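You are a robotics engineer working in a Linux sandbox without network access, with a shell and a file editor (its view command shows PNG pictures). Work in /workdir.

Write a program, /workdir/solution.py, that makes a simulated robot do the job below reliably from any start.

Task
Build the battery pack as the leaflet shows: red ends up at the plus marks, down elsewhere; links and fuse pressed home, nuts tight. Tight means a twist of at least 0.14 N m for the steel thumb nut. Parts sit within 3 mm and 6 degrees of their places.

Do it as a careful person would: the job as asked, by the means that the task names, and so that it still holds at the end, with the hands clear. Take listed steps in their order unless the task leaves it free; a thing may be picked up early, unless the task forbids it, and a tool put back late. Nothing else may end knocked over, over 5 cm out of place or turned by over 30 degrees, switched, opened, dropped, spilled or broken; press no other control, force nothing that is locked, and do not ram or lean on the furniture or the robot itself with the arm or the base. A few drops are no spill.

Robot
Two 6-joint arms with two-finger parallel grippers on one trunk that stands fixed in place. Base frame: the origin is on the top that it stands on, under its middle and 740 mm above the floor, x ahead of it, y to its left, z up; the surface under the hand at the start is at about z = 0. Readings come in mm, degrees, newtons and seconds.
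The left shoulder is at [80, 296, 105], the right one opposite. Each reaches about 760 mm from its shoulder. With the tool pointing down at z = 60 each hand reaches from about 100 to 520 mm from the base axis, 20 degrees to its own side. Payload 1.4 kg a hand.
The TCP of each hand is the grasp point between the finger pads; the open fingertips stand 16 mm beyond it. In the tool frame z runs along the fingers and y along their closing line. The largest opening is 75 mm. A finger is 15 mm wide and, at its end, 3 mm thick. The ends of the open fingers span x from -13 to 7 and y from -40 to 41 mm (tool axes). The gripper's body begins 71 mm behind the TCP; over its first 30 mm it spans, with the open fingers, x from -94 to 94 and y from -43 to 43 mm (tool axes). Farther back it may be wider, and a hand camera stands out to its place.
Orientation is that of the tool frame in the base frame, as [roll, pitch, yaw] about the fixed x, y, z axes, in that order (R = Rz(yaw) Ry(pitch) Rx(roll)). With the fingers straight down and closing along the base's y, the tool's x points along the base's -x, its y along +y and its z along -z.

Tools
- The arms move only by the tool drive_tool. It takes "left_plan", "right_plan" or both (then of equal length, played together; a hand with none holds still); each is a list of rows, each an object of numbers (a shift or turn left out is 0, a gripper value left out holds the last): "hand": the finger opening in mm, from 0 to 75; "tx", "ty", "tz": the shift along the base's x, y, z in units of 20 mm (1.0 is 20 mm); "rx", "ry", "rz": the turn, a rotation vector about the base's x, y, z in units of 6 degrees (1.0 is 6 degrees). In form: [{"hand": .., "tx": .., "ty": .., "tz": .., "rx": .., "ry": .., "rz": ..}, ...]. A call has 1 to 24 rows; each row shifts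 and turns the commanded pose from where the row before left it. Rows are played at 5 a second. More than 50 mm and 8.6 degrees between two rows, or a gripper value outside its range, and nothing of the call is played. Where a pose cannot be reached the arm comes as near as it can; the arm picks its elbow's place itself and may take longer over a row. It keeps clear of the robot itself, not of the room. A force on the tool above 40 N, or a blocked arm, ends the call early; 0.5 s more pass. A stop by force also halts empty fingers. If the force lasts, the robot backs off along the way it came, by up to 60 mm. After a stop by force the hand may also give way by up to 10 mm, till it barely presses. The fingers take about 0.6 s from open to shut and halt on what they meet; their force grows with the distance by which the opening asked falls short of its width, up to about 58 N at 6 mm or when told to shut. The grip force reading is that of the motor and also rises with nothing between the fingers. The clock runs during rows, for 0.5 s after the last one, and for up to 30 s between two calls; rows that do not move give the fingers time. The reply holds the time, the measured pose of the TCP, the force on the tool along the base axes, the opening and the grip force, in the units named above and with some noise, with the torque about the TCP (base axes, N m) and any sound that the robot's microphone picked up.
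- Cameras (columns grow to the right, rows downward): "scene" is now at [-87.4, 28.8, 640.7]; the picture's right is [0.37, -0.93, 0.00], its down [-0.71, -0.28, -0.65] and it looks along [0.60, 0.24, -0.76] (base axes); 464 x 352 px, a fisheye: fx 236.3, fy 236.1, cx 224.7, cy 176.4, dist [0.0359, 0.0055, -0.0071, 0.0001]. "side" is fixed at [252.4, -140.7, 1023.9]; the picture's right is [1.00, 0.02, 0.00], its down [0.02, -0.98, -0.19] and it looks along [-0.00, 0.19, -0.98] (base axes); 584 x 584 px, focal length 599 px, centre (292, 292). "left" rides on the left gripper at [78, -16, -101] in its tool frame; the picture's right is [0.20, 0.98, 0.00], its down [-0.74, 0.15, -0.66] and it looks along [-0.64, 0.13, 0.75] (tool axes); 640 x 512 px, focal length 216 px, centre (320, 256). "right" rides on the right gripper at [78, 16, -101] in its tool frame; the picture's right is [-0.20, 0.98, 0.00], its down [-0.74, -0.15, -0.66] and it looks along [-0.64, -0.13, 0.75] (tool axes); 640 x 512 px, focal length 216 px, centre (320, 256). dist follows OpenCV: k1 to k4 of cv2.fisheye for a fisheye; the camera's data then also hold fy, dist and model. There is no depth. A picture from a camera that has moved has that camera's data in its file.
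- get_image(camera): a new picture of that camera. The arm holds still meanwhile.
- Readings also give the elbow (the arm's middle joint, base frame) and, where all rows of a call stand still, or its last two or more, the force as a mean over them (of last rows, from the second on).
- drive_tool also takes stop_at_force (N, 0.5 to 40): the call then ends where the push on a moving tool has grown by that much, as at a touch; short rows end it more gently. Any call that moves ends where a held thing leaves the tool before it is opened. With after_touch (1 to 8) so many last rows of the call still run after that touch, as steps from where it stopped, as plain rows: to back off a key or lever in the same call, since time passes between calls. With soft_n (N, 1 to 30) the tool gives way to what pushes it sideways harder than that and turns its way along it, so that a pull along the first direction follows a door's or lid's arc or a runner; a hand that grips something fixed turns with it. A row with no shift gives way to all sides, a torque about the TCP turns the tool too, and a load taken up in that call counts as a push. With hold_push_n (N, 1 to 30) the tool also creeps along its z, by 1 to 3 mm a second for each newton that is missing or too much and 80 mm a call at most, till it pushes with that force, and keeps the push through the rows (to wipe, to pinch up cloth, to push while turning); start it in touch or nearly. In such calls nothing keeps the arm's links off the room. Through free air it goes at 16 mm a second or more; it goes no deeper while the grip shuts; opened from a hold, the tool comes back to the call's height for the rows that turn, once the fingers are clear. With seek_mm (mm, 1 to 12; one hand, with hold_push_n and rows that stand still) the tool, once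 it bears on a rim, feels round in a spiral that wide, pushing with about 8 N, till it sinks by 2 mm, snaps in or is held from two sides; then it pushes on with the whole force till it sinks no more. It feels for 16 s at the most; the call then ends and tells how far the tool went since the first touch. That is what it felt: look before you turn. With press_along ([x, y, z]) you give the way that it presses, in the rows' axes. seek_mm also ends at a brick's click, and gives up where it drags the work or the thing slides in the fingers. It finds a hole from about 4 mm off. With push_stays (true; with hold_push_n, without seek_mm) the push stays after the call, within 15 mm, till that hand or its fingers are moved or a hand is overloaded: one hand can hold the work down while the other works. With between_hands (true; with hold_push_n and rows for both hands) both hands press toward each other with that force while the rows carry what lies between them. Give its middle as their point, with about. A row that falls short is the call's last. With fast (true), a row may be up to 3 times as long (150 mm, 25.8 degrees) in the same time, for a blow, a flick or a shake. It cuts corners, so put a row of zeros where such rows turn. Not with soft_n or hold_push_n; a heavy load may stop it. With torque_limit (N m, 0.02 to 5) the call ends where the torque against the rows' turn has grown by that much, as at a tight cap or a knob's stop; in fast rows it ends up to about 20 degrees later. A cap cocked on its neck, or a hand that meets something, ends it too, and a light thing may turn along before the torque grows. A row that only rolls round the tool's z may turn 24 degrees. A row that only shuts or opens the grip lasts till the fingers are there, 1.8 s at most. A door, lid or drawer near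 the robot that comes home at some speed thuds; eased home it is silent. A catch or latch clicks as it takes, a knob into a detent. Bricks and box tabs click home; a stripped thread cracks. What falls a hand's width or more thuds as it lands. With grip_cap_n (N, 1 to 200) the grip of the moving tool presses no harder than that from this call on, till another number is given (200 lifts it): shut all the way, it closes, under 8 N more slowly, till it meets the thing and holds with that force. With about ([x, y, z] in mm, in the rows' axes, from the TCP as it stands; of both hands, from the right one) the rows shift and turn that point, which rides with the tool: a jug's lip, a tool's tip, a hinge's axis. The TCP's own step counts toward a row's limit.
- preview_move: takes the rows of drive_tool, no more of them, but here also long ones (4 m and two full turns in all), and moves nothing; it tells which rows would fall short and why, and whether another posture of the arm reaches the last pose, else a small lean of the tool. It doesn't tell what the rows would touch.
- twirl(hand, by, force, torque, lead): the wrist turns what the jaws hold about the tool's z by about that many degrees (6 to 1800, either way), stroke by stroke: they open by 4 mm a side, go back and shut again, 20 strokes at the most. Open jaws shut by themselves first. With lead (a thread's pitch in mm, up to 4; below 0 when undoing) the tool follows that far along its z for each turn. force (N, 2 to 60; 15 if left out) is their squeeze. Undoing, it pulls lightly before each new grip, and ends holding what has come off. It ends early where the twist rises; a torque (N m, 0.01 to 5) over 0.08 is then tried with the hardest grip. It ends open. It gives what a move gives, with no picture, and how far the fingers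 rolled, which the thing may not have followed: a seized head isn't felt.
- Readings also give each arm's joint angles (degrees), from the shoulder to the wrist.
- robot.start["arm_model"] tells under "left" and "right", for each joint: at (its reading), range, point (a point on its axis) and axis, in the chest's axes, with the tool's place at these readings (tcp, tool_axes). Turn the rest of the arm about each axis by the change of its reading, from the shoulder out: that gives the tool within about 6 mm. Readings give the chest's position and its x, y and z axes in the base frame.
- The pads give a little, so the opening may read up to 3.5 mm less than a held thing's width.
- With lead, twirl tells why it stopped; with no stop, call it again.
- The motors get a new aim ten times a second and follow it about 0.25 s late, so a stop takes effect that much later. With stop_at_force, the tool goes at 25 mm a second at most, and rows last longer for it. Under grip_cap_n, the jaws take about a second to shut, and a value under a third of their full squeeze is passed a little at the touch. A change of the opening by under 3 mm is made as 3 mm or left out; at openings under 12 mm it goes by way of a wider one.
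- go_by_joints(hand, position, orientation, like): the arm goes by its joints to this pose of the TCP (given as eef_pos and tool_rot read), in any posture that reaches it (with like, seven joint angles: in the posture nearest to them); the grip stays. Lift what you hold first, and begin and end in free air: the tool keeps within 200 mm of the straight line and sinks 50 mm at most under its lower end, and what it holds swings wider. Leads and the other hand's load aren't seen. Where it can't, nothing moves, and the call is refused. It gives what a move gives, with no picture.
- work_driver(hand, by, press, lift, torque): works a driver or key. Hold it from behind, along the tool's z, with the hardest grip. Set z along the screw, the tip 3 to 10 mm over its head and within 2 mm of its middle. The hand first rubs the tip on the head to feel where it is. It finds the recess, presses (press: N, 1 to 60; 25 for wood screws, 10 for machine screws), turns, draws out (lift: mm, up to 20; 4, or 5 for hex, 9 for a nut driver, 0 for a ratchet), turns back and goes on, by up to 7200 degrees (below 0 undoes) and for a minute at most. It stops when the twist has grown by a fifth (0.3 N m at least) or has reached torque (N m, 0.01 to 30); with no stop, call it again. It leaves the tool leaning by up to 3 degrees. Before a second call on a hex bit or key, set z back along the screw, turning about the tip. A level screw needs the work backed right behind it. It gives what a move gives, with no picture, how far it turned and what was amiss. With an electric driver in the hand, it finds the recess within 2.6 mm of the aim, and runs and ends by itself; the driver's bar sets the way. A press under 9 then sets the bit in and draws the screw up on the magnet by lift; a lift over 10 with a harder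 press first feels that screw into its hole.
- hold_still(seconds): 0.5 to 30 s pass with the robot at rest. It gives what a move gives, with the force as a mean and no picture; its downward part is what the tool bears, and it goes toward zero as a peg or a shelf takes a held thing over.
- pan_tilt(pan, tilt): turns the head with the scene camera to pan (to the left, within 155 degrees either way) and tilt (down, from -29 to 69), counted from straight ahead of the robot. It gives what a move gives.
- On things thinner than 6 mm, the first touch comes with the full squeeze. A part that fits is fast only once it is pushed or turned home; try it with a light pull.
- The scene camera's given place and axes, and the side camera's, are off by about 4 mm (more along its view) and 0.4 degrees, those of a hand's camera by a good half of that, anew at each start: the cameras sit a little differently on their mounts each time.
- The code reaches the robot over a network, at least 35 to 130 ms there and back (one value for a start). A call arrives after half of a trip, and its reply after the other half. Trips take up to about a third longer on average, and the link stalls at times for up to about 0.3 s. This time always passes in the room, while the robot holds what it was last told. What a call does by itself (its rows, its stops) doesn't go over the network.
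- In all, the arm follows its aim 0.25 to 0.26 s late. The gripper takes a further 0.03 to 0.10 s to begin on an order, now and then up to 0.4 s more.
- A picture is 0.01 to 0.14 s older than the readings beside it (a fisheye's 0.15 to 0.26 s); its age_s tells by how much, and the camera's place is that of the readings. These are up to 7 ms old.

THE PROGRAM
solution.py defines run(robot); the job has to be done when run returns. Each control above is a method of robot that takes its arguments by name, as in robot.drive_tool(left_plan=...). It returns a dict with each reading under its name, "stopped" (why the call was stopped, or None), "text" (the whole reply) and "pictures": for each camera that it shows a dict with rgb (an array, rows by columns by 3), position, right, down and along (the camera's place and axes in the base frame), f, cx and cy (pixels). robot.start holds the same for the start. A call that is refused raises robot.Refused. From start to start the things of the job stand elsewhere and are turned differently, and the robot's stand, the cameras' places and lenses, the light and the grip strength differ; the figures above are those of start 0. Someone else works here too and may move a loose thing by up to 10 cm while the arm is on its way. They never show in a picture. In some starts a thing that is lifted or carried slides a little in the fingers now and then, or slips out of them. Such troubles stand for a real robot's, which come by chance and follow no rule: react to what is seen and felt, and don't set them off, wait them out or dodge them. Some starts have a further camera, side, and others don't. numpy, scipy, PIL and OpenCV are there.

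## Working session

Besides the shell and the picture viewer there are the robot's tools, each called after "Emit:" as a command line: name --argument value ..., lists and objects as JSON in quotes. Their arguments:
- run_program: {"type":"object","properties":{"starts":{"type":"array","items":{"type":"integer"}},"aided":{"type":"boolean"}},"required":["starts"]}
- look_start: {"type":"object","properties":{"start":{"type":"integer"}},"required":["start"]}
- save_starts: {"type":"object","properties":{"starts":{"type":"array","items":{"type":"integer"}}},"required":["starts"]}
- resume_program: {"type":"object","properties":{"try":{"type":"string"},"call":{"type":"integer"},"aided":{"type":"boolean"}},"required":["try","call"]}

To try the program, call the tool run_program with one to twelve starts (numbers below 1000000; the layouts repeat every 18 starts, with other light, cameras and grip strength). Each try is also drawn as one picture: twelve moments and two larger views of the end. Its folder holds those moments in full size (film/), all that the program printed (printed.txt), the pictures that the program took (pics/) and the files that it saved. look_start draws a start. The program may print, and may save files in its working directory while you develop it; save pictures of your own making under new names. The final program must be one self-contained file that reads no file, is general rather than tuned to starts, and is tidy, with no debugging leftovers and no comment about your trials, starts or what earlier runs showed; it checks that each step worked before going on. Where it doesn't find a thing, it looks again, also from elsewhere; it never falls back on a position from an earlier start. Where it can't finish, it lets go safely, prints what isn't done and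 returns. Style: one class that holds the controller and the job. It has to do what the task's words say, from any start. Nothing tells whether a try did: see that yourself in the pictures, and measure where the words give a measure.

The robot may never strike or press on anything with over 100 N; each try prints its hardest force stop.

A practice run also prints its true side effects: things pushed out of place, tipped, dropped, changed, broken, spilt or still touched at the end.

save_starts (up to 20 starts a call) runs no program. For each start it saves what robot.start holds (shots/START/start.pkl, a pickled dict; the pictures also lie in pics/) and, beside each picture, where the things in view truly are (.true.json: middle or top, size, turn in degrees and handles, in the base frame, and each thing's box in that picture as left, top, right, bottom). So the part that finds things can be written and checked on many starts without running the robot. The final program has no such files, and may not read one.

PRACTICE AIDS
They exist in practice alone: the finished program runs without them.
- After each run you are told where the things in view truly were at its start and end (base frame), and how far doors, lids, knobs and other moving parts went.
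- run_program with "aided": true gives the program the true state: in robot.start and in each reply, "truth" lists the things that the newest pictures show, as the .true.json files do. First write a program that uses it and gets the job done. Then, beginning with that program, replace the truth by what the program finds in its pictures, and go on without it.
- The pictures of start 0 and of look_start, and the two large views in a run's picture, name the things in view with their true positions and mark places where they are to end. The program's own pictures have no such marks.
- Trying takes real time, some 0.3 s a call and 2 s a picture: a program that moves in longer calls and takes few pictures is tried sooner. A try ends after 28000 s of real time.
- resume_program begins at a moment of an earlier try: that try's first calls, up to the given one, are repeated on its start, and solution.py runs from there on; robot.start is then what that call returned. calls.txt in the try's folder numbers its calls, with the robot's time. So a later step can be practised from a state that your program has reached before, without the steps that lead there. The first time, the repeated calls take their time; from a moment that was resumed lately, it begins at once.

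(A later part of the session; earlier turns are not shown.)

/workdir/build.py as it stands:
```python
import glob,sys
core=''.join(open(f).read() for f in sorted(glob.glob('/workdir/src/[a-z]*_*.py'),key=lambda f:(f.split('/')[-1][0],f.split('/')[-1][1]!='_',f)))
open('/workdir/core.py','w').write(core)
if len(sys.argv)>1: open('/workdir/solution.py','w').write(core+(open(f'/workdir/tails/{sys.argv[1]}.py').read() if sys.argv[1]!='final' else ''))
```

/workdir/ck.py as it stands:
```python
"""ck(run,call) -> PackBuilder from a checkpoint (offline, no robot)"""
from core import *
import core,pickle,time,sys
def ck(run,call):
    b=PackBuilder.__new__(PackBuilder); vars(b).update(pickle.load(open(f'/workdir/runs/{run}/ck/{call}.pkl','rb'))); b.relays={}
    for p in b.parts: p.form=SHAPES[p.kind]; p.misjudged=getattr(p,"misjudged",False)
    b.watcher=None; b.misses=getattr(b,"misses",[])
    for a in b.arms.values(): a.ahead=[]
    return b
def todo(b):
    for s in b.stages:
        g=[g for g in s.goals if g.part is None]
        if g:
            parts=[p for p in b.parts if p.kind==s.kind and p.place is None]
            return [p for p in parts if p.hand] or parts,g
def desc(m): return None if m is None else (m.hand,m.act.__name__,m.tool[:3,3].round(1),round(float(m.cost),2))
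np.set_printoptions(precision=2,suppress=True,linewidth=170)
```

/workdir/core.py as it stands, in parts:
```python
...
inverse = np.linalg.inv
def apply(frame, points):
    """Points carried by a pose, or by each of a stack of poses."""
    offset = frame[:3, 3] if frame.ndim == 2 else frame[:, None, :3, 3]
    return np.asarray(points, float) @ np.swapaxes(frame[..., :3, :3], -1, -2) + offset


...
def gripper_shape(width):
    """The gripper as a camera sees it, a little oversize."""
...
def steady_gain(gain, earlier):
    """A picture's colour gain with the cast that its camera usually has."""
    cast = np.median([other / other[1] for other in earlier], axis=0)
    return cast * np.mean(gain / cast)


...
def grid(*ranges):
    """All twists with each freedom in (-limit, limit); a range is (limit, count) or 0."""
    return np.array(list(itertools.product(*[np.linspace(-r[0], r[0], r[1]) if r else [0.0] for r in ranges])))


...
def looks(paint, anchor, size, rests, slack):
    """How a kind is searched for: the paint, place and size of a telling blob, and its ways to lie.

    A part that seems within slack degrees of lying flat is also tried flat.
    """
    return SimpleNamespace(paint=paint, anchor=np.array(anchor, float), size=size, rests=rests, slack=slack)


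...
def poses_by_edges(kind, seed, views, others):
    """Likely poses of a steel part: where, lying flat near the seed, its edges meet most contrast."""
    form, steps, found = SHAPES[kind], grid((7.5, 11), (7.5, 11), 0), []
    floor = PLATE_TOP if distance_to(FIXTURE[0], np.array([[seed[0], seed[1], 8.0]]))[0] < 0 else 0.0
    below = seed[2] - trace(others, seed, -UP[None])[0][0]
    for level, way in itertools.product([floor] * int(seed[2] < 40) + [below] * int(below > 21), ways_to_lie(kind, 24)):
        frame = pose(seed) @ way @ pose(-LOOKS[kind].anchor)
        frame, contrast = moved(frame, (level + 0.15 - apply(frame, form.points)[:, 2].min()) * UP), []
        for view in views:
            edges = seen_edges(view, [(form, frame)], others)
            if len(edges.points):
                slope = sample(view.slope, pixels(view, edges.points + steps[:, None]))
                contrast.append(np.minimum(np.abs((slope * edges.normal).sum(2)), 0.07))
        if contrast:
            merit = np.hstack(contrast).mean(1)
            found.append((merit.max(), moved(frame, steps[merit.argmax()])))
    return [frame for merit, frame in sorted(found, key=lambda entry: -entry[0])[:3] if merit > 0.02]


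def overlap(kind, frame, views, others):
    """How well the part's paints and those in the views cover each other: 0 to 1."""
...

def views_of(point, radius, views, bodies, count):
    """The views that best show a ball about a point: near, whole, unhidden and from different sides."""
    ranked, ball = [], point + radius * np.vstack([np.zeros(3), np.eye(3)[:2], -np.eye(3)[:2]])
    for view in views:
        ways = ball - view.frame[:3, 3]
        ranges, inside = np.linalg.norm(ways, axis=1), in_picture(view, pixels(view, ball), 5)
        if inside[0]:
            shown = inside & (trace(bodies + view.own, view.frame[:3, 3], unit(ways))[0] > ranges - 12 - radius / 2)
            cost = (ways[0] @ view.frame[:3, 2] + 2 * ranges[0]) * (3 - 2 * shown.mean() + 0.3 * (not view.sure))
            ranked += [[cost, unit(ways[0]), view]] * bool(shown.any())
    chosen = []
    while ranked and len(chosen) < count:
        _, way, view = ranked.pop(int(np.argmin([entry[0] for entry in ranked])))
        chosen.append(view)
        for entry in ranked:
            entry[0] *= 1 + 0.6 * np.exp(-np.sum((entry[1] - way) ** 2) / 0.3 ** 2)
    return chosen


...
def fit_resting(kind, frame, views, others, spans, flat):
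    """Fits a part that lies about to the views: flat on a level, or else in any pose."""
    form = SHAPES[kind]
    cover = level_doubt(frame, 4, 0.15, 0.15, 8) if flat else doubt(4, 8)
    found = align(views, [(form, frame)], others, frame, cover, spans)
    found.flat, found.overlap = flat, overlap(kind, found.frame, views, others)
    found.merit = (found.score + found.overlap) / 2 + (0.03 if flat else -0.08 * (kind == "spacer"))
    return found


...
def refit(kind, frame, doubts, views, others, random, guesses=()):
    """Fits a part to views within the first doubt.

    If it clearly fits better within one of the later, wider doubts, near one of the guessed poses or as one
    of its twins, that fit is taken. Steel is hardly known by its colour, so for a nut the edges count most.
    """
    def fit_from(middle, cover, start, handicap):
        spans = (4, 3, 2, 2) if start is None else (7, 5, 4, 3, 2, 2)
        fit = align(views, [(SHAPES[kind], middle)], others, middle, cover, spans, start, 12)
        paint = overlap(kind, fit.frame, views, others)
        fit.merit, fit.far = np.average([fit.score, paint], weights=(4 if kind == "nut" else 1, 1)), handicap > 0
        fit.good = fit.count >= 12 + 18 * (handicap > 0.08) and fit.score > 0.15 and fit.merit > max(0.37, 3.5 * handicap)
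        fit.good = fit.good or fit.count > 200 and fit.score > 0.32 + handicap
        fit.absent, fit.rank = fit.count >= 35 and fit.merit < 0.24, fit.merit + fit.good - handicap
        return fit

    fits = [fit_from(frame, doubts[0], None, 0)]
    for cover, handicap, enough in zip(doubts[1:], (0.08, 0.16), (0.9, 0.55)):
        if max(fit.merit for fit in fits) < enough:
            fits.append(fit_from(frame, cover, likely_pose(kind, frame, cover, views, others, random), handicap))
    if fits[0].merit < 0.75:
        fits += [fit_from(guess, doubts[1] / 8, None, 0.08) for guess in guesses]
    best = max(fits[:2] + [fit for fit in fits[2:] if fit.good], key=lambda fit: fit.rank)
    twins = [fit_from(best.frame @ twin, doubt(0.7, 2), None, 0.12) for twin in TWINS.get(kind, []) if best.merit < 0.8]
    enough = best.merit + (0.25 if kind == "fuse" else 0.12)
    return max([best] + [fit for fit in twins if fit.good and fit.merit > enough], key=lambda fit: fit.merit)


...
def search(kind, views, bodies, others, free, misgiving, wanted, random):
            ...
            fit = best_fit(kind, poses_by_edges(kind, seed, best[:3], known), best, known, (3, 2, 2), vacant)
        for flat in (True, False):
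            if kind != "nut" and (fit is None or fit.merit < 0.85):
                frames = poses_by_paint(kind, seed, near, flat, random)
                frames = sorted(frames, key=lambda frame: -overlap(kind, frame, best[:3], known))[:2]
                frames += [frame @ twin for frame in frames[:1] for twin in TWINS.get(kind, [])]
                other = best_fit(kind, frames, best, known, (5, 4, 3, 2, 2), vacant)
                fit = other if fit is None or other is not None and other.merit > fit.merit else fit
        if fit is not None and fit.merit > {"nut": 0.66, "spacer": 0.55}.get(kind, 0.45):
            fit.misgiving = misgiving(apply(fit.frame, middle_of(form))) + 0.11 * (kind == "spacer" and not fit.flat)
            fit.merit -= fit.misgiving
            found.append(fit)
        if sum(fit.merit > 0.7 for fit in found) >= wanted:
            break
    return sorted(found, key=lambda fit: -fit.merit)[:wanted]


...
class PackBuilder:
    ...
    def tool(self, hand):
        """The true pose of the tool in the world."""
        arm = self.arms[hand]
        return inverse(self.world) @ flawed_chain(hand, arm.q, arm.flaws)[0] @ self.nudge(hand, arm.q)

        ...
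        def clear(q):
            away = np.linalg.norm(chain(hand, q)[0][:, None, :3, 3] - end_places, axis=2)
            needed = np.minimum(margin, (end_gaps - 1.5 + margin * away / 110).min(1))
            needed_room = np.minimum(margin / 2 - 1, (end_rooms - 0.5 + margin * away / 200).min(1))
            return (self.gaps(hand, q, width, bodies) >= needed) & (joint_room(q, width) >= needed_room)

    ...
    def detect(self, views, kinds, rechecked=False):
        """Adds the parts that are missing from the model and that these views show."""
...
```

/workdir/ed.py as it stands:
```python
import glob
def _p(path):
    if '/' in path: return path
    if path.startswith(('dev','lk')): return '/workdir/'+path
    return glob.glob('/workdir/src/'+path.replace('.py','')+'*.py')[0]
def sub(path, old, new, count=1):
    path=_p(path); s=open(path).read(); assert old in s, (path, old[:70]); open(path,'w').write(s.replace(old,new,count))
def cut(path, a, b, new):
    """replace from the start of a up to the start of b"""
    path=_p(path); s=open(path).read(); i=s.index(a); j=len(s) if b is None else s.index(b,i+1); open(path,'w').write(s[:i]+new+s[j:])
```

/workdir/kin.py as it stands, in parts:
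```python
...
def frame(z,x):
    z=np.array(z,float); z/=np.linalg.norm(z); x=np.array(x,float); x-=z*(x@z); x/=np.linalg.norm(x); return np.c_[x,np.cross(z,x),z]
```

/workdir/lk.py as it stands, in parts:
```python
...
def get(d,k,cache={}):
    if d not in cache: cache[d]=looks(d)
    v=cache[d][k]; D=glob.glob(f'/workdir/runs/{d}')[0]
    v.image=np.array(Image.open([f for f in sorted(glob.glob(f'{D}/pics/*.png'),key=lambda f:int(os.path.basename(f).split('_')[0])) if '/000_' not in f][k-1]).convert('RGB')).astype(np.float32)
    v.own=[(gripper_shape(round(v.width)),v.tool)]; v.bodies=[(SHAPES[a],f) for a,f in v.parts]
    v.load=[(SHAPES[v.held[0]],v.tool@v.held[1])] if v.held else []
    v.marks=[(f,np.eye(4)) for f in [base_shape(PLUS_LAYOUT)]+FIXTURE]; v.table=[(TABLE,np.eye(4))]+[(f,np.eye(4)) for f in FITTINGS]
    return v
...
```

```bash
cd /workdir && cat t42.py; cat > /tmp/a.py <<'E'
import sys; sys.path.insert(0,'/workdir')
import core,numpy as np
bf=core.fit_resting
def fr(kind,frame,views,others,spans,flat):
    f=bf(kind,frame,views,others,spans,flat)
    if kind=='nut' and f.merit>0.45: print('  ',core.apply(frame,(0,0,7)).round(1),frame[2,2].round(1),flat,'->',core.apply(f.frame,(0,0,7)).round(1),f.frame[2,2].round(2),'e%.2f o%.2f m%.2f'%(f.score,f.overlap,f.merit))
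    return f
core.fit_resting=fr
pe=core.poses_by_edges
def p(kind,seed,*a): print('seed',seed.round(1)); return pe(kind,seed,*a)
core.poses_by_edges=p
exec(open('/workdir/t42.py').read())
E
python /tmp/a.py 030_start98 030_start97 030_start74 2>&1 | cut -c1-200
```

```text
"""redo the first detection (spacer, nut) of logged runs: python t42.py run ..."""
from lk import *
from ck import ck
import time
for r in sys.argv[1:]:
    first=min(int(os.path.basename(f)[:-4]) for f in glob.glob(f'runs/{r}/ck/*.pkl')); b=ck(r,first); vs=[]
    for k,v in looks(r).items():
        if v.n<=first:
            v=get(r,k); ch=inverse(v.tool)@v.frame@inverse(b.arms[v.hand].mount)
            v.own=[(gripper_shape(round(v.width)),v.tool@ch),(gripper_shape(round(v.other[1])),v.other[0])]; v.gain=steady_gain(v.gain,b.arms[v.hand].gains+[v.gain]); vs.append(v)
    d=lambda: ' '.join('%s%s%.2f%s'%(p.kind[:2],p.frame[:3,3].round().astype(int).tolist(),p.score,'' if p.flat else 't') for p in b.parts if p.kind in('spacer','nut')).replace(', ',',')
    old=d(); b.parts=[p for p in b.parts if p.kind not in('spacer','nut')]; t=time.time(); b.detect(vs,['spacer','nut']); print(r[-2:],old,'\n  ',d(),'%.0fs'%(time.time()-t),flush=True)
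    for v in vs: vars(v).clear()
seed [75.2 95.6 22. ]
   [ 80.4 104.9  19.5] 0.0 False -> [ 80.7 106.5  19.8] 0.01 e0.44 o0.97 m0.70
   [ 80.4 104.9  19.5] 0.0 True -> [ 80.8 106.3  19.5] 0.0 e0.41 o0.97 m0.72
   [ 81.6 101.1  19.5] 0.0 False -> [ 82.7 101.3  18.4] 0.0 e0.32 o0.96 m0.64
   [ 81.6 101.1  19.5] 0.0 True -> [ 82.3 101.3  19.5] -0.0 e0.31 o0.96 m0.67
   [79.7 90.1 19.5] 0.0 False -> [80.4 89.3 18.7] 0.03 e0.36 o0.92 m0.64
   [79.7 90.1 19.5] 0.0 True -> [79.9 89.5 19.5] 0.0 e0.34 o0.92 m0.66
seed [-257.7 -348.5   14. ]
   [-259.2 -350.     7.2] -1.0 False -> [-258.9 -349.1    8. ] -1.0 e0.34 o0.71 m0.52
   [-259.2 -350.     7.2] -1.0 True -> [-259.1 -349.4    7.2] -1.0 e0.33 o0.72 m0.55
   [-254.7 -346.5    9.5] 0.0 True -> [-255.3 -346.5    9.5] -0.0 e0.21 o0.66 m0.46
   [-256.6 -347.4    9.5] 0.0 True -> [-257.4 -347.8    9.5] -0.0 e0.19 o0.67 m0.46
seed [172.   47.7  34. ]
seed [174.6 116.6  20. ]
   [183.8 108.1   9.5] 0.0 False -> [185.2 107.   10.8] 0.03 e0.23 o0.83 m0.53
   [183.8 108.1   9.5] 0.0 True -> [184.8 108.    9.5] 0.0 e0.21 o0.79 m0.53
   [183.6 125.5   9.5] 0.0 False -> [183.6 125.8   9. ] -0.03 e0.22 o0.80 m0.51
   [183.6 125.5   9.5] 0.0 True -> [183.1 125.7   9.5] -0.0 e0.22 o0.79 m0.54
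   [184.1 108.9   9.5] 0.0 False -> [182.7 108.4  10.2] 0.0 e0.18 o0.74 m0.46
   [184.1 108.9   9.5] 0.0 True -> [183.2 108.5   9.5] 0.0 e0.17 o0.74 m0.49
seed [-94.8  88.3  16. ]
   [-90.6  79.2  19.5] 0.0 False -> [-91.3  78.4  18.2] -0.01 e0.28 o0.99 m0.64
   [-90.6  79.2  19.5] 0.0 True -> [-91.1  78.6  19.5] -0.0 e0.30 o0.99 m0.68
   [-93.   79.2  19.5] 0.0 False -> [-92.1  78.5  19.1] -0.01 e0.24 o0.99 m0.62
   [-93.   79.2  19.5] 0.0 True -> [-92.2  78.7  19.5] -0.0 e0.24 o0.99 m0.65
   [-91.1  82.6  19.5] 0.0 False -> [-91.3  82.2  17.9] -0.0 e0.25 o0.99 m0.62
   [-91.1  82.6  19.5] 0.0 True -> [-91.8  82.1  19.5] -0.0 e0.24 o0.99 m0.64
seed [127.1 -34.3  14. ]
   [129.3 -35.5   9.5] 0.0 False -> [128.6 -35.3   9.4] -0.03 e0.41 o0.79 m0.60
   [129.3 -35.5   9.5] 0.0 True -> [128.6 -35.4   9.5] -0.0 e0.41 o0.79 m0.63
   [128.6 -35.8   7.2] 1.0 False -> [128.1 -37.    7. ] 1.0 e0.68 o0.74 m0.71
   [128.6 -35.8   7.2] 1.0 True -> [128.1 -37.    7.1] 1.0 e0.68 o0.75 m0.74
   [128.6 -36.    9.5] 0.0 False -> [127.8 -35.8   8.9] -0.0 e0.43 o0.76 m0.60
   [128.6 -36.    9.5] 0.0 True -> [127.6 -35.6   9.5] -0.0 e0.43 o0.77 m0.63
98 sp[42,-210,10]0.90 sp[112,-225,6]0.83 nu[128,-37,0]0.74 nu[78,113,20]0.72 
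   sp[42,-210,10]0.90 sp[112,-225,6]0.83 nu[128,-37,0]0.74 nu[78,113,20]0.72 8s
seed [  66.8 -173.9   14. ]
   [  68.3 -175.4   17.2] 1.0 False -> [  67.2 -175.1   16.8] 1.0 e0.61 o0.99 m0.80
   [  68.3 -175.4   17.2] 1.0 True -> [  67.1 -175.1   17.1] 1.0 e0.61 o0.99 m0.83
   [  69.8 -170.9   17.2] -1.0 False -> [  69.4 -171.1   16.2] -1.0 e0.44 o0.96 m0.70
   [  69.8 -170.9   17.2] -1.0 True -> [  69.4 -171.5   17.2] -1.0 e0.39 o0.96 m0.71
   [  69.4 -175.5   19.5] 0.0 False -> [  68.6 -176.    19.8] 0.02 e0.45 o0.97 m0.71
   [  69.4 -175.5   19.5] 0.0 True -> [  68.7 -175.9   19.6] 0.0 e0.45 o0.97 m0.74
seed [  -8.1 -122.8   14. ]
   [ -11.1 -115.3   17.2] -1.0 False -> [ -10.9 -112.3   21.2] -1.0 e0.76 o0.96 m0.86
   [ -11.1 -115.3   17.2] -1.0 True -> [ -10.8 -114.6   17.2] -1.0 e0.50 o0.93 m0.74
   [  -9.6 -114.    19.5] 0.0 False -> [  -9.3 -115.1   20. ] 0.0 e0.40 o0.95 m0.67
   [  -9.6 -114.    19.5] 0.0 True -> [  -9.4 -114.8   19.6] 0.0 e0.38 o0.95 m0.70
   [ -10.6 -117.3   19.5] 0.0 False -> [  -9.6 -117.9   20.5] 0.03 e0.40 o0.95 m0.67
   [ -10.6 -117.3   19.5] 0.0 True -> [ -10.  -116.4   19.5] 0.0 e0.41 o0.94 m0.71
97 sp[122,-200,0]0.90 sp[131,-15,0]0.90 nu[-11,-112,28]0.86t nu[67,-175,10]0.83 
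   sp[131,-15,0]0.90 sp[122,-200,0]0.90 nu[-11,-112,28]0.86t nu[67,-175,10]0.83 5s
seed [  39.8 -201.4   16. ]
   [  36.8 -199.9   17.2] 1.0 False -> [  37.1 -200.1   17. ] 1.0 e0.71 o0.98 m0.84
   [  36.8 -199.9   17.2] 1.0 True -> [  37.  -200.1   17.1] 1.0 e0.71 o0.98 m0.87
   [  36.8 -198.4   17.2] -1.0 False -> [  37.2 -199.6   19.8] -0.99 e0.58 o0.96 m0.77
   [  36.8 -198.4   17.2] -1.0 True -> [  37.3 -198.5   17.2] -1.0 e0.42 o0.95 m0.72
   [  38.5 -200.9   19.5] 0.0 False -> [  38.7 -200.7   20. ] -0.06 e0.54 o0.97 m0.75
   [  38.5 -200.9   19.5] 0.0 True -> [  38.9 -200.6   19.6] 0.0 e0.52 o0.96 m0.77
seed [168.9 101.6  16. ]
   [174.5 107.1   9.5] 0.0 False -> [175.  107.2   8.9] 0.02 e0.38 o0.93 m0.66
   [174.5 107.1   9.5] 0.0 True -> [174.9 107.1   9.5] -0.0 e0.37 o0.91 m0.67
   [174.1 104.9   9.5] 0.0 False -> [175.2 105.2   8.7] 0.05 e0.37 o0.86 m0.62
   [174.1 104.9   9.5] 0.0 True -> [173.9 105.    9.5] 0.0 e0.36 o0.83 m0.62
   [174.9 107.6   7.2] 1.0 False -> [176.6 107.7   7.4] 1.0 e0.55 o0.97 m0.76
   [174.9 107.6   7.2] 1.0 True -> [176.  108.1   7.2] 1.0 e0.47 o0.97 m0.75
seed [ 124.4 -144.3   12. ]
   [ 124.6 -143.8    9.5] 0.0 False -> [ 124.4 -145.     9.3] 0.02 e0.57 o0.61 m0.59
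   [ 124.6 -143.8    9.5] 0.0 True -> [ 124.5 -144.9    9.5] 0.0 e0.57 o0.63 m0.63
   [ 124.1 -145.9    9.5] 0.0 False -> [ 123.8 -145.2    9.9] 0.01 e0.54 o0.63 m0.58
   [ 124.1 -145.9    9.5] 0.0 True -> [ 123.8 -145.6    9.6] 0.0 e0.55 o0.61 m0.61
   [ 125.9 -142.9    9.5] 0.0 False -> [ 126.3 -142.9    9.5] -0.07 e0.50 o0.67 m0.59
   [ 125.9 -142.9    9.5] 0.0 True -> [ 126.1 -142.9    9.5] -0.0 e0.49 o0.67 m0.61
seed [-116.3  253.2   14. ]
   [-123.8  260.7   17.2] -1.0 True -> [-121.9  259.6   17.2] -1.0 e0.16 o0.69 m0.46
seed [ 168.1 -166.6   16. ]
   [ 174.1 -163.1    9.5] 0.0 False -> [ 174.6 -163.    12.4] 0.03 e0.31 o0.86 m0.59
   [ 174.1 -163.1    9.5] 0.0 True -> [ 174.3 -162.     9.5] 0.0 e0.30 o0.95 m0.66
   [ 175.6 -169.6    7.2] 1.0 False -> [ 176.6 -169.8    7.5] 1.0 e0.49 o0.99 m0.74
   [ 175.6 -169.6    7.2] 1.0 True -> [ 177.1 -169.6    7.2] 1.0 e0.45 o0.99 m0.75
   [ 174.8 -172.2    9.5] 0.0 False -> [ 174.1 -172.8   10.4] -0.01 e0.37 o0.94 m0.66
   [ 174.8 -172.2    9.5] 0.0 True -> [ 174.7 -172.     9.5] 0.0 e0.36 o0.97 m0.69
seed [-51.2 -77.   12. ]
   [-51.2 -69.   19.5] 0.0 True -> [-52.5 -69.1  19.6] 0.0 e0.22 o0.70 m0.49
   [-51.2 -69.5  17.2] -1.0 False -> [-51.4 -68.6  12.7] -1.0 e0.23 o0.79 m0.51
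   [-51.2 -69.5  17.2] -1.0 True -> [-52.  -68.1  17.2] -1.0 e0.18 o0.74 m0.49
   [-52.5 -70.5  19.5] 0.0 True -> [-52.6 -71.2  19.5] -0.0 e0.16 o0.70 m0.46
seed [  24.7 -198.5   16. ]
   [  34.1 -197.9   19.5] 0.0 False -> [  34.  -197.1   20.7] 0.05 e0.36 o0.96 m0.66
   [  34.1 -197.9   19.5] 0.0 True -> [  34.1 -197.    19.6] 0.0 e0.30 o0.96 m0.66
   [  33.7 -197.2   19.5] 0.0 False -> [  33.3 -197.9   19.3] -0.01 e0.26 o0.96 m0.61
   [  33.7 -197.2   19.5] 0.0 True -> [  33.6 -197.9   19.5] -0.0 e0.26 o0.96 m0.64
   [  31.5 -196.7   19.5] 0.0 False -> [  31.6 -197.1   20. ] -0.02 e0.18 o0.96 m0.57
   [  31.5 -196.7   19.5] 0.0 True -> [  32.  -197.4   19.5] -0.0 e0.17 o0.96 m0.60
seed [-113.9  239.3   16. ]
   [-112.4  231.8   17.2] -1.0 False -> [-111.2  232.    17.3] -1.0 e0.19 o0.80 m0.49
   [-112.4  231.8   17.2] -1.0 True -> [-111.4  232.2   17.2] -1.0 e0.22 o0.80 m0.54
   [-109.8  230.2   19.5] 0.0 False -> [-109.2  231.5   19.5] 0.01 e0.14 o0.78 m0.46
   [-109.8  230.2   19.5] 0.0 True -> [-109.3  231.    19.5] 0.0 e0.13 o0.77 m0.48
   [-109.9  231.6   19.5] 0.0 False -> [-109.3  232.7   19. ] 0.02 e0.28 o0.82 m0.55
   [-109.9  231.6   19.5] 0.0 True -> [-109.3  232.3   19.5] 0.0 e0.30 o0.81 m0.58
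seed [ 31.5 150.2  12. ]
   [ 22.1 153.8  19.5] 0.0 False -> [ 22.9 154.7  19.1] -0.01 e0.28 o0.92 m0.60
   [ 22.1 153.8  19.5] 0.0 True -> [ 22.8 154.6  19.5] -0.0 e0.28 o0.92 m0.63
   [ 24.  154.7  17.2] -1.0 False -> [ 24.  154.9  15.4] -1.0 e0.20 o0.99 m0.60
   [ 24.  154.7  17.2] -1.0 True -> [ 23.4 154.5  17.2] -1.0 e0.20 o0.98 m0.62
   [ 25.5 153.2  17.2] 1.0 False -> [ 24.9 153.8  16.9] 1.0 e0.24 o0.91 m0.58
   [ 25.5 153.2  17.2] 1.0 True -> [ 25.1 153.8  17.1] 1.0 e0.23 o0.91 m0.60
seed [-94.8  88.5  12. ]
   [-94.1  82.8  19.5] 0.0 False -> [-93.8  82.5  17.9] -0.05 e0.19 o0.73 m0.46
   [-94.1  82.8  19.5] 0.0 True -> [-94.4  83.1  19.5] 0.0 e0.18 o0.77 m0.50
   [-90.6  79.4  19.5] 0.0 False -> [-90.7  79.3  18.7] 0.01 e0.23 o0.74 m0.48
   [-90.6  79.4  19.5] 0.0 True -> [-90.3  79.5  19.5] -0.0 e0.22 o0.75 m0.51
seed [-205.1  399.7    8. ]
   [-204.7  391.8    9.5] 0.0 False -> [-204.8  393.1    8.9] -0.03 e0.26 o0.88 m0.57
   [-204.7  391.8    9.5] 0.0 True -> [-204.2  392.4    9.5] -0.0 e0.25 o0.87 m0.59
   [-203.4  391.2    9.5] 0.0 False -> [-203.8  393.     9.3] -0.01 e0.25 o0.85 m0.55
   [-203.4  391.2    9.5] 0.0 True -> [-203.6  392.7    9.5] -0.0 e0.25 o0.85 m0.58
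   [-206.3  392.1    9.5] 0.0 False -> [-206.9  392.3    9.7] 0.01 e0.19 o0.87 m0.53
   [-206.3  392.1    9.5] 0.0 True -> [-207.2  392.3    9.5] 0.0 e0.18 o0.87 m0.56
seed [-217.5 -132.5   34. ]
74 sp[138,41,0]0.84 sp[71,110,10]0.72 nu[37,-200,10]0.87 
   sp[138,41,0]0.84 sp[71,110,10]0.71 nu[37,-200,10]0.87 17s
```

```bash
cd /workdir && cat > /tmp/x.py <<'E'
import sys; sys.path.insert(0,'/workdir')
from ed import *
sub('c2_','grid((7.5, 11), (7.5, 11), 0), []','grid((13.5, 19), (13.5, 19), 0), []')
sub('c2_','''    return [frame for merit, frame in sorted(found, key=lambda entry: -entry[0])[:3] if merit > 0.02]
''','''    found = [frame for merit, frame in sorted(found, key=lambda entry: -entry[0]) if merit > 0.02]
    return [frame for k, frame in enumerate(found) if k < 3 or abs(frame[2, 2]) > 0.9]
''')
sub('c2_','''    found.merit = (found.score + found.overlap) / 2 + (0.03 if flat else -0.08 * (kind == "spacer"))
''','''    found.merit = merit_of(kind, found.score, found.overlap) + (0.03 if flat else -0.08 * (kind in ("spacer", "nut")))
''')
sub('c2_','''def views_of(''','''def merit_of(kind, edges, paint):
    """How good a fit is, from its edges and its paint. Steel is hardly known by its colour."""
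    return np.average([edges, paint], weights=(4 if kind == "nut" else 1, 1))


def views_of(''')
sub('c2_','''    of its twins, that fit is taken. Steel is hardly known by its colour, so for a nut the edges count most.''','''    of its twins, that fit is taken.''')
sub('c2_','''        paint = overlap(kind, fit.frame, views, others)
        fit.merit, fit.far = np.average([fit.score, paint], weights=(4 if kind == "nut" else 1, 1)), handicap > 0
''','''        fit.merit, fit.far = merit_of(kind, fit.score, overlap(kind, fit.frame, views, others)), handicap > 0
''')
sub('c2_','{"nut": 0.66, "spacer": 0.55}','{"nut": 0.56, "spacer": 0.55}')
E
python /tmp/x.py; python build.py mix; cat > t43.py <<'E'
"""nut candidates of the first survey"""
import sys; sys.path.insert(0,'/workdir')
import core,numpy as np
from lk import *
from ck import ck
import time
bf=core.best_fit; C=[]
def fr(kind,*a):
    f=bf(kind,*a)
    if f is not None and f.merit>0.47: C.append('%s%s%s e%.2f m%.2f'%(apply(f.frame,(0,0,7)).round().astype(int).tolist(),'U' if f.frame[2,2]>.9 else 'D' if f.frame[2,2]<-.9 else 'S','' if f.flat else 't',f.score,f.merit))
    return f
core.best_fit=fr
for r in sys.argv[1:]:
    first=min(int(os.path.basename(f)[:-4]) for f in glob.glob(f'runs/{r}/ck/*.pkl')); b=ck(r,first); vs=[]
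    for k,v in looks(r).items():
        if v.n<=first:
            v=get(r,k); ch=inverse(v.tool)@v.frame@inverse(b.arms[v.hand].mount)
            v.own=[(gripper_shape(round(v.width)),v.tool@ch),(gripper_shape(round(v.other[1])),v.other[0])]; v.gain=steady_gain(v.gain,b.arms[v.hand].gains+[v.gain]); vs.append(v)
    b.parts=[p for p in b.parts if p.kind!='nut']; t=time.time(); C.clear(); b.detect(vs,['nut']); print(r[9:],'L%d'%(int(r[9:])%18),' | '.join(C).replace(', ',','),'%.0fs'%(time.time()-t),flush=True)
    for v in vs: vars(v).clear()
E
R=$(ls runs | grep -E "^(025|027|030)_" | grep -v 027_start76); A=$(echo "$R" | head -18); B=$(echo "$R" | tail -n +19); (python t43.py $A > /tmp/d1.txt 2>&1 & python t43.py $B > /tmp/d2.txt 2>&1; wait); cat /tmp/d1.txt /tmp/d2.txt | sort -k2,2V
```

```text
54 L0 [-10,139,17]U e0.74 m0.82 | [35,-207,17]U e0.67 m0.76 7s
72 L0 [-10,139,17]U e0.76 m0.84 | [35,-207,17]U e0.67 m0.77 5s
90 L0 [-10,139,17]U e0.80 m0.87 | [35,-207,17]U e0.71 m0.79 4s
55 L1 [-18,-228,17]U e0.73 m0.81 | [107,-192,17]U e0.71 m0.79 5s
56 L2 [122,-144,10]S e0.71 m0.74 | [37,-200,17]U e0.58 m0.69 15s
74 L2 [121,-144,10]S e0.76 m0.77 | [37,-200,17]U e0.64 m0.74 6s
74 L2 [37,-200,17]U e0.71 m0.79 | [124,-145,10]S e0.57 m0.62 15s
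57 L3 [59,-168,17]U e0.54 m0.66 | [127,-186,7]U e0.75 m0.79 16s
75 L3 [59,-168,17]U e0.51 m0.64 | [127,-186,7]U e0.70 m0.75 | [-259,370,7]D e0.35 m0.48 13s
93 L3 [59,-168,17]U e0.50 m0.63 | [127,-186,7]U e0.72 m0.76 15s
58 L4 [69,-212,17]U e0.69 m0.77 | [123,-174,10]S e0.77 m0.78 5s
76 L4 [69,-212,17]U e0.61 m0.71 | [126,-175,10]S e0.50 m0.57 | [-259,220,7]D e0.39 m0.49 | [-69,80,17]D e0.46 m0.54 16s
59 L5 [121,-133,7]U e0.73 m0.76 | [134,75,7]U e0.70 m0.74 4s
77 L5 [121,-133,7]U e0.71 m0.75 | [134,75,7]U e0.73 m0.75 6s
60 L6 [39,-123,17]U e0.69 m0.78 | [128,64,7]U e0.83 m0.86 5s
78 L6 [39,-123,17]U e0.69 m0.78 | [128,64,7]U e0.78 m0.82 4s
96 L6 [128,64,7]U e0.81 m0.82 | [39,-123,17]U e0.69 m0.78 4s
61 L7 [-11,-112,17]U e0.84 m0.90 | [67,-175,17]U e0.63 m0.73 5s
97 L7 [67,-175,17]U e0.61 m0.71 | [-11,-112,17]U e0.83 m0.89 4s
62 L8 [80,106,17]U e0.82 m0.89 | [128,-37,7]U e0.76 m0.80 4s
98 L8 [80,106,17]U e0.64 m0.74 | [128,-37,7]U e0.68 m0.72 9s
63 L9 [130,-149,7]U e0.75 m0.78 | [-11,-159,17]U e0.73 m0.81 6s
99 L9 [-11,-159,17]U e0.67 m0.77 | [130,-149,7]U e0.74 m0.78 5s
100 L10 [66,-179,17]U e0.67 m0.76 | [100,-187,17]U e0.71 m0.78 4s
64 L10 [66,-179,17]U e0.66 m0.76 | [100,-187,17]U e0.72 m0.80 5s
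101 L11 [89,-177,17]U e0.66 m0.75 | [130,-164,7]U e0.80 m0.83 6s
65 L11 [89,-177,17]U e0.69 m0.78 | [130,-164,7]U e0.76 m0.79 4s
102 L12 [35,-219,17]U e0.72 m0.80 | [11,118,17]U e0.80 m0.87 5s
66 L12 [35,-219,17]U e0.58 m0.69 | [11,118,17]U e0.78 m0.85 14s
67 L13 [33,-120,17]U e0.71 m0.78 | [93,-192,17]U e0.77 m0.84 4s
68 L14 [58,-196,17]U e0.59 m0.70 15s
69 L15 [-8,-173,17]U e0.67 m0.76 | [89,-222,17]U e0.75 m0.83 4s
70 L16 [128,-145,7]U e0.76 m0.77 | [121,-184,10]S e0.74 m0.75 9s
107 L17 [26,-135,17]U e0.80 m0.87 | [13,-175,17]U e0.70 m0.79 9s
71 L17 [13,-175,17]U e0.64 m0.74 | [26,-135,17]U e0.69 m0.78 5s
```

```bash
cd /workdir && ls && cat mix.json && wc -l src/*.py solution.py && cat build.py && ls runs | tail -20 && df -h . | tail -1
```

```text
G.pkl
__pycache__
both.sh
build.py
ck.py
core.py
dev.py
devjob.py
devlog.py
dry.py
dry2.py
ed.py
errs.py
ex.py
fi.py
kin.py
lg.sh
lk.py
lk2.py
mix.json
old
pics
reg.pkl
resume.txt
runs
seg.sh
shots
sm.py
solution.py
src
start0
t10.py
t11.py
t12.py
t13.py
t14.py
t15.py
t16.py
t17.py
t18.py
t19.py
t20.py
t21.py
t22.py
t23.py
t24.py
t25.py
t26.py
t27.py
t28.py
t29.py
t30.py
t31.py
t32.py
t33.py
t34.py
t35.py
t36.py
t37.py
t38.py
t39.py
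t40.py
t41.py
t42.py
t43.py
t8.py
t9.py
tails
util.py
v
{"*":[4,4,1,4,2,1,2,1],"weak":[90,93]}
   276 src/a_geom.py
   121 src/b2_things.py
   149 src/b_model.py
   425 src/c2_find.py
   343 src/c_vision.py
   169 src/d_grips.py
   281 src/e1_motion.py
   169 src/e2_look.py
   212 src/e3_plan.py
   407 src/e4_handle.py
   126 src/e5_job.py
  2695 solution.py
  5373 total
import glob,sys
core=''.join(open(f).read() for f in sorted(glob.glob('/workdir/src/[a-z]*_*.py'),key=lambda f:(f.split('/')[-1][0],f.split('/')[-1][1]!='_',f)))
open('/workdir/core.py','w').write(core)
if len(sys.argv)>1: open('/workdir/solution.py','w').write(core+(open(f'/workdir/tails/{sys.argv[1]}.py').read() if sys.argv[1]!='final' else ''))
027_start71
027_start72
027_start74
027_start75
027_start76
027_start77
027_start78
028_start85
030_start100
030_start101
030_start102
030_start107
030_start74
030_start76
030_start90
030_start93
030_start96
030_start97
030_start98
030_start99
/dev/vda        252G   12G   70G  15% /
```

```bash
cd /workdir && echo '{"*":[4,4,1,4,2,1,2,1],"weak":[]}' > mix.json && python build.py mix && python -c "import ast;ast.parse(open('solution.py').read())" && mkdir -p old/src031 && cp src/*.py old/src031/ && cat tails/mix.py | head -60
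```

```text
import sys; sys.path.insert(0,'/workdir')
from devjob import *
def tweak(b):
    n=int(os.getcwd().split('start')[-1]); J=json.load(open('/workdir/mix.json')); want=J.get(str(n),J['*'])
    for s,k in zip(b.stages,want): s.goals=s.goals[:k]
    if n in J.get('weak',[]):
        for k in LATCHED: FITS[k].pushes=(2,)
        o=PackBuilder.roll; st=[0]; h=globals()['holds']
        def roll(self,*a,**k):
            st[0]+=bool(k); return o(self,*a,**k)
        def holds(w,g):
            if st[0] in(3,18): st[0]+=1; return False
            return h(w,g)
        PackBuilder.roll=roll; globals()['holds']=holds
@logged
def run(robot): job(globals(),robot,tweak)
```

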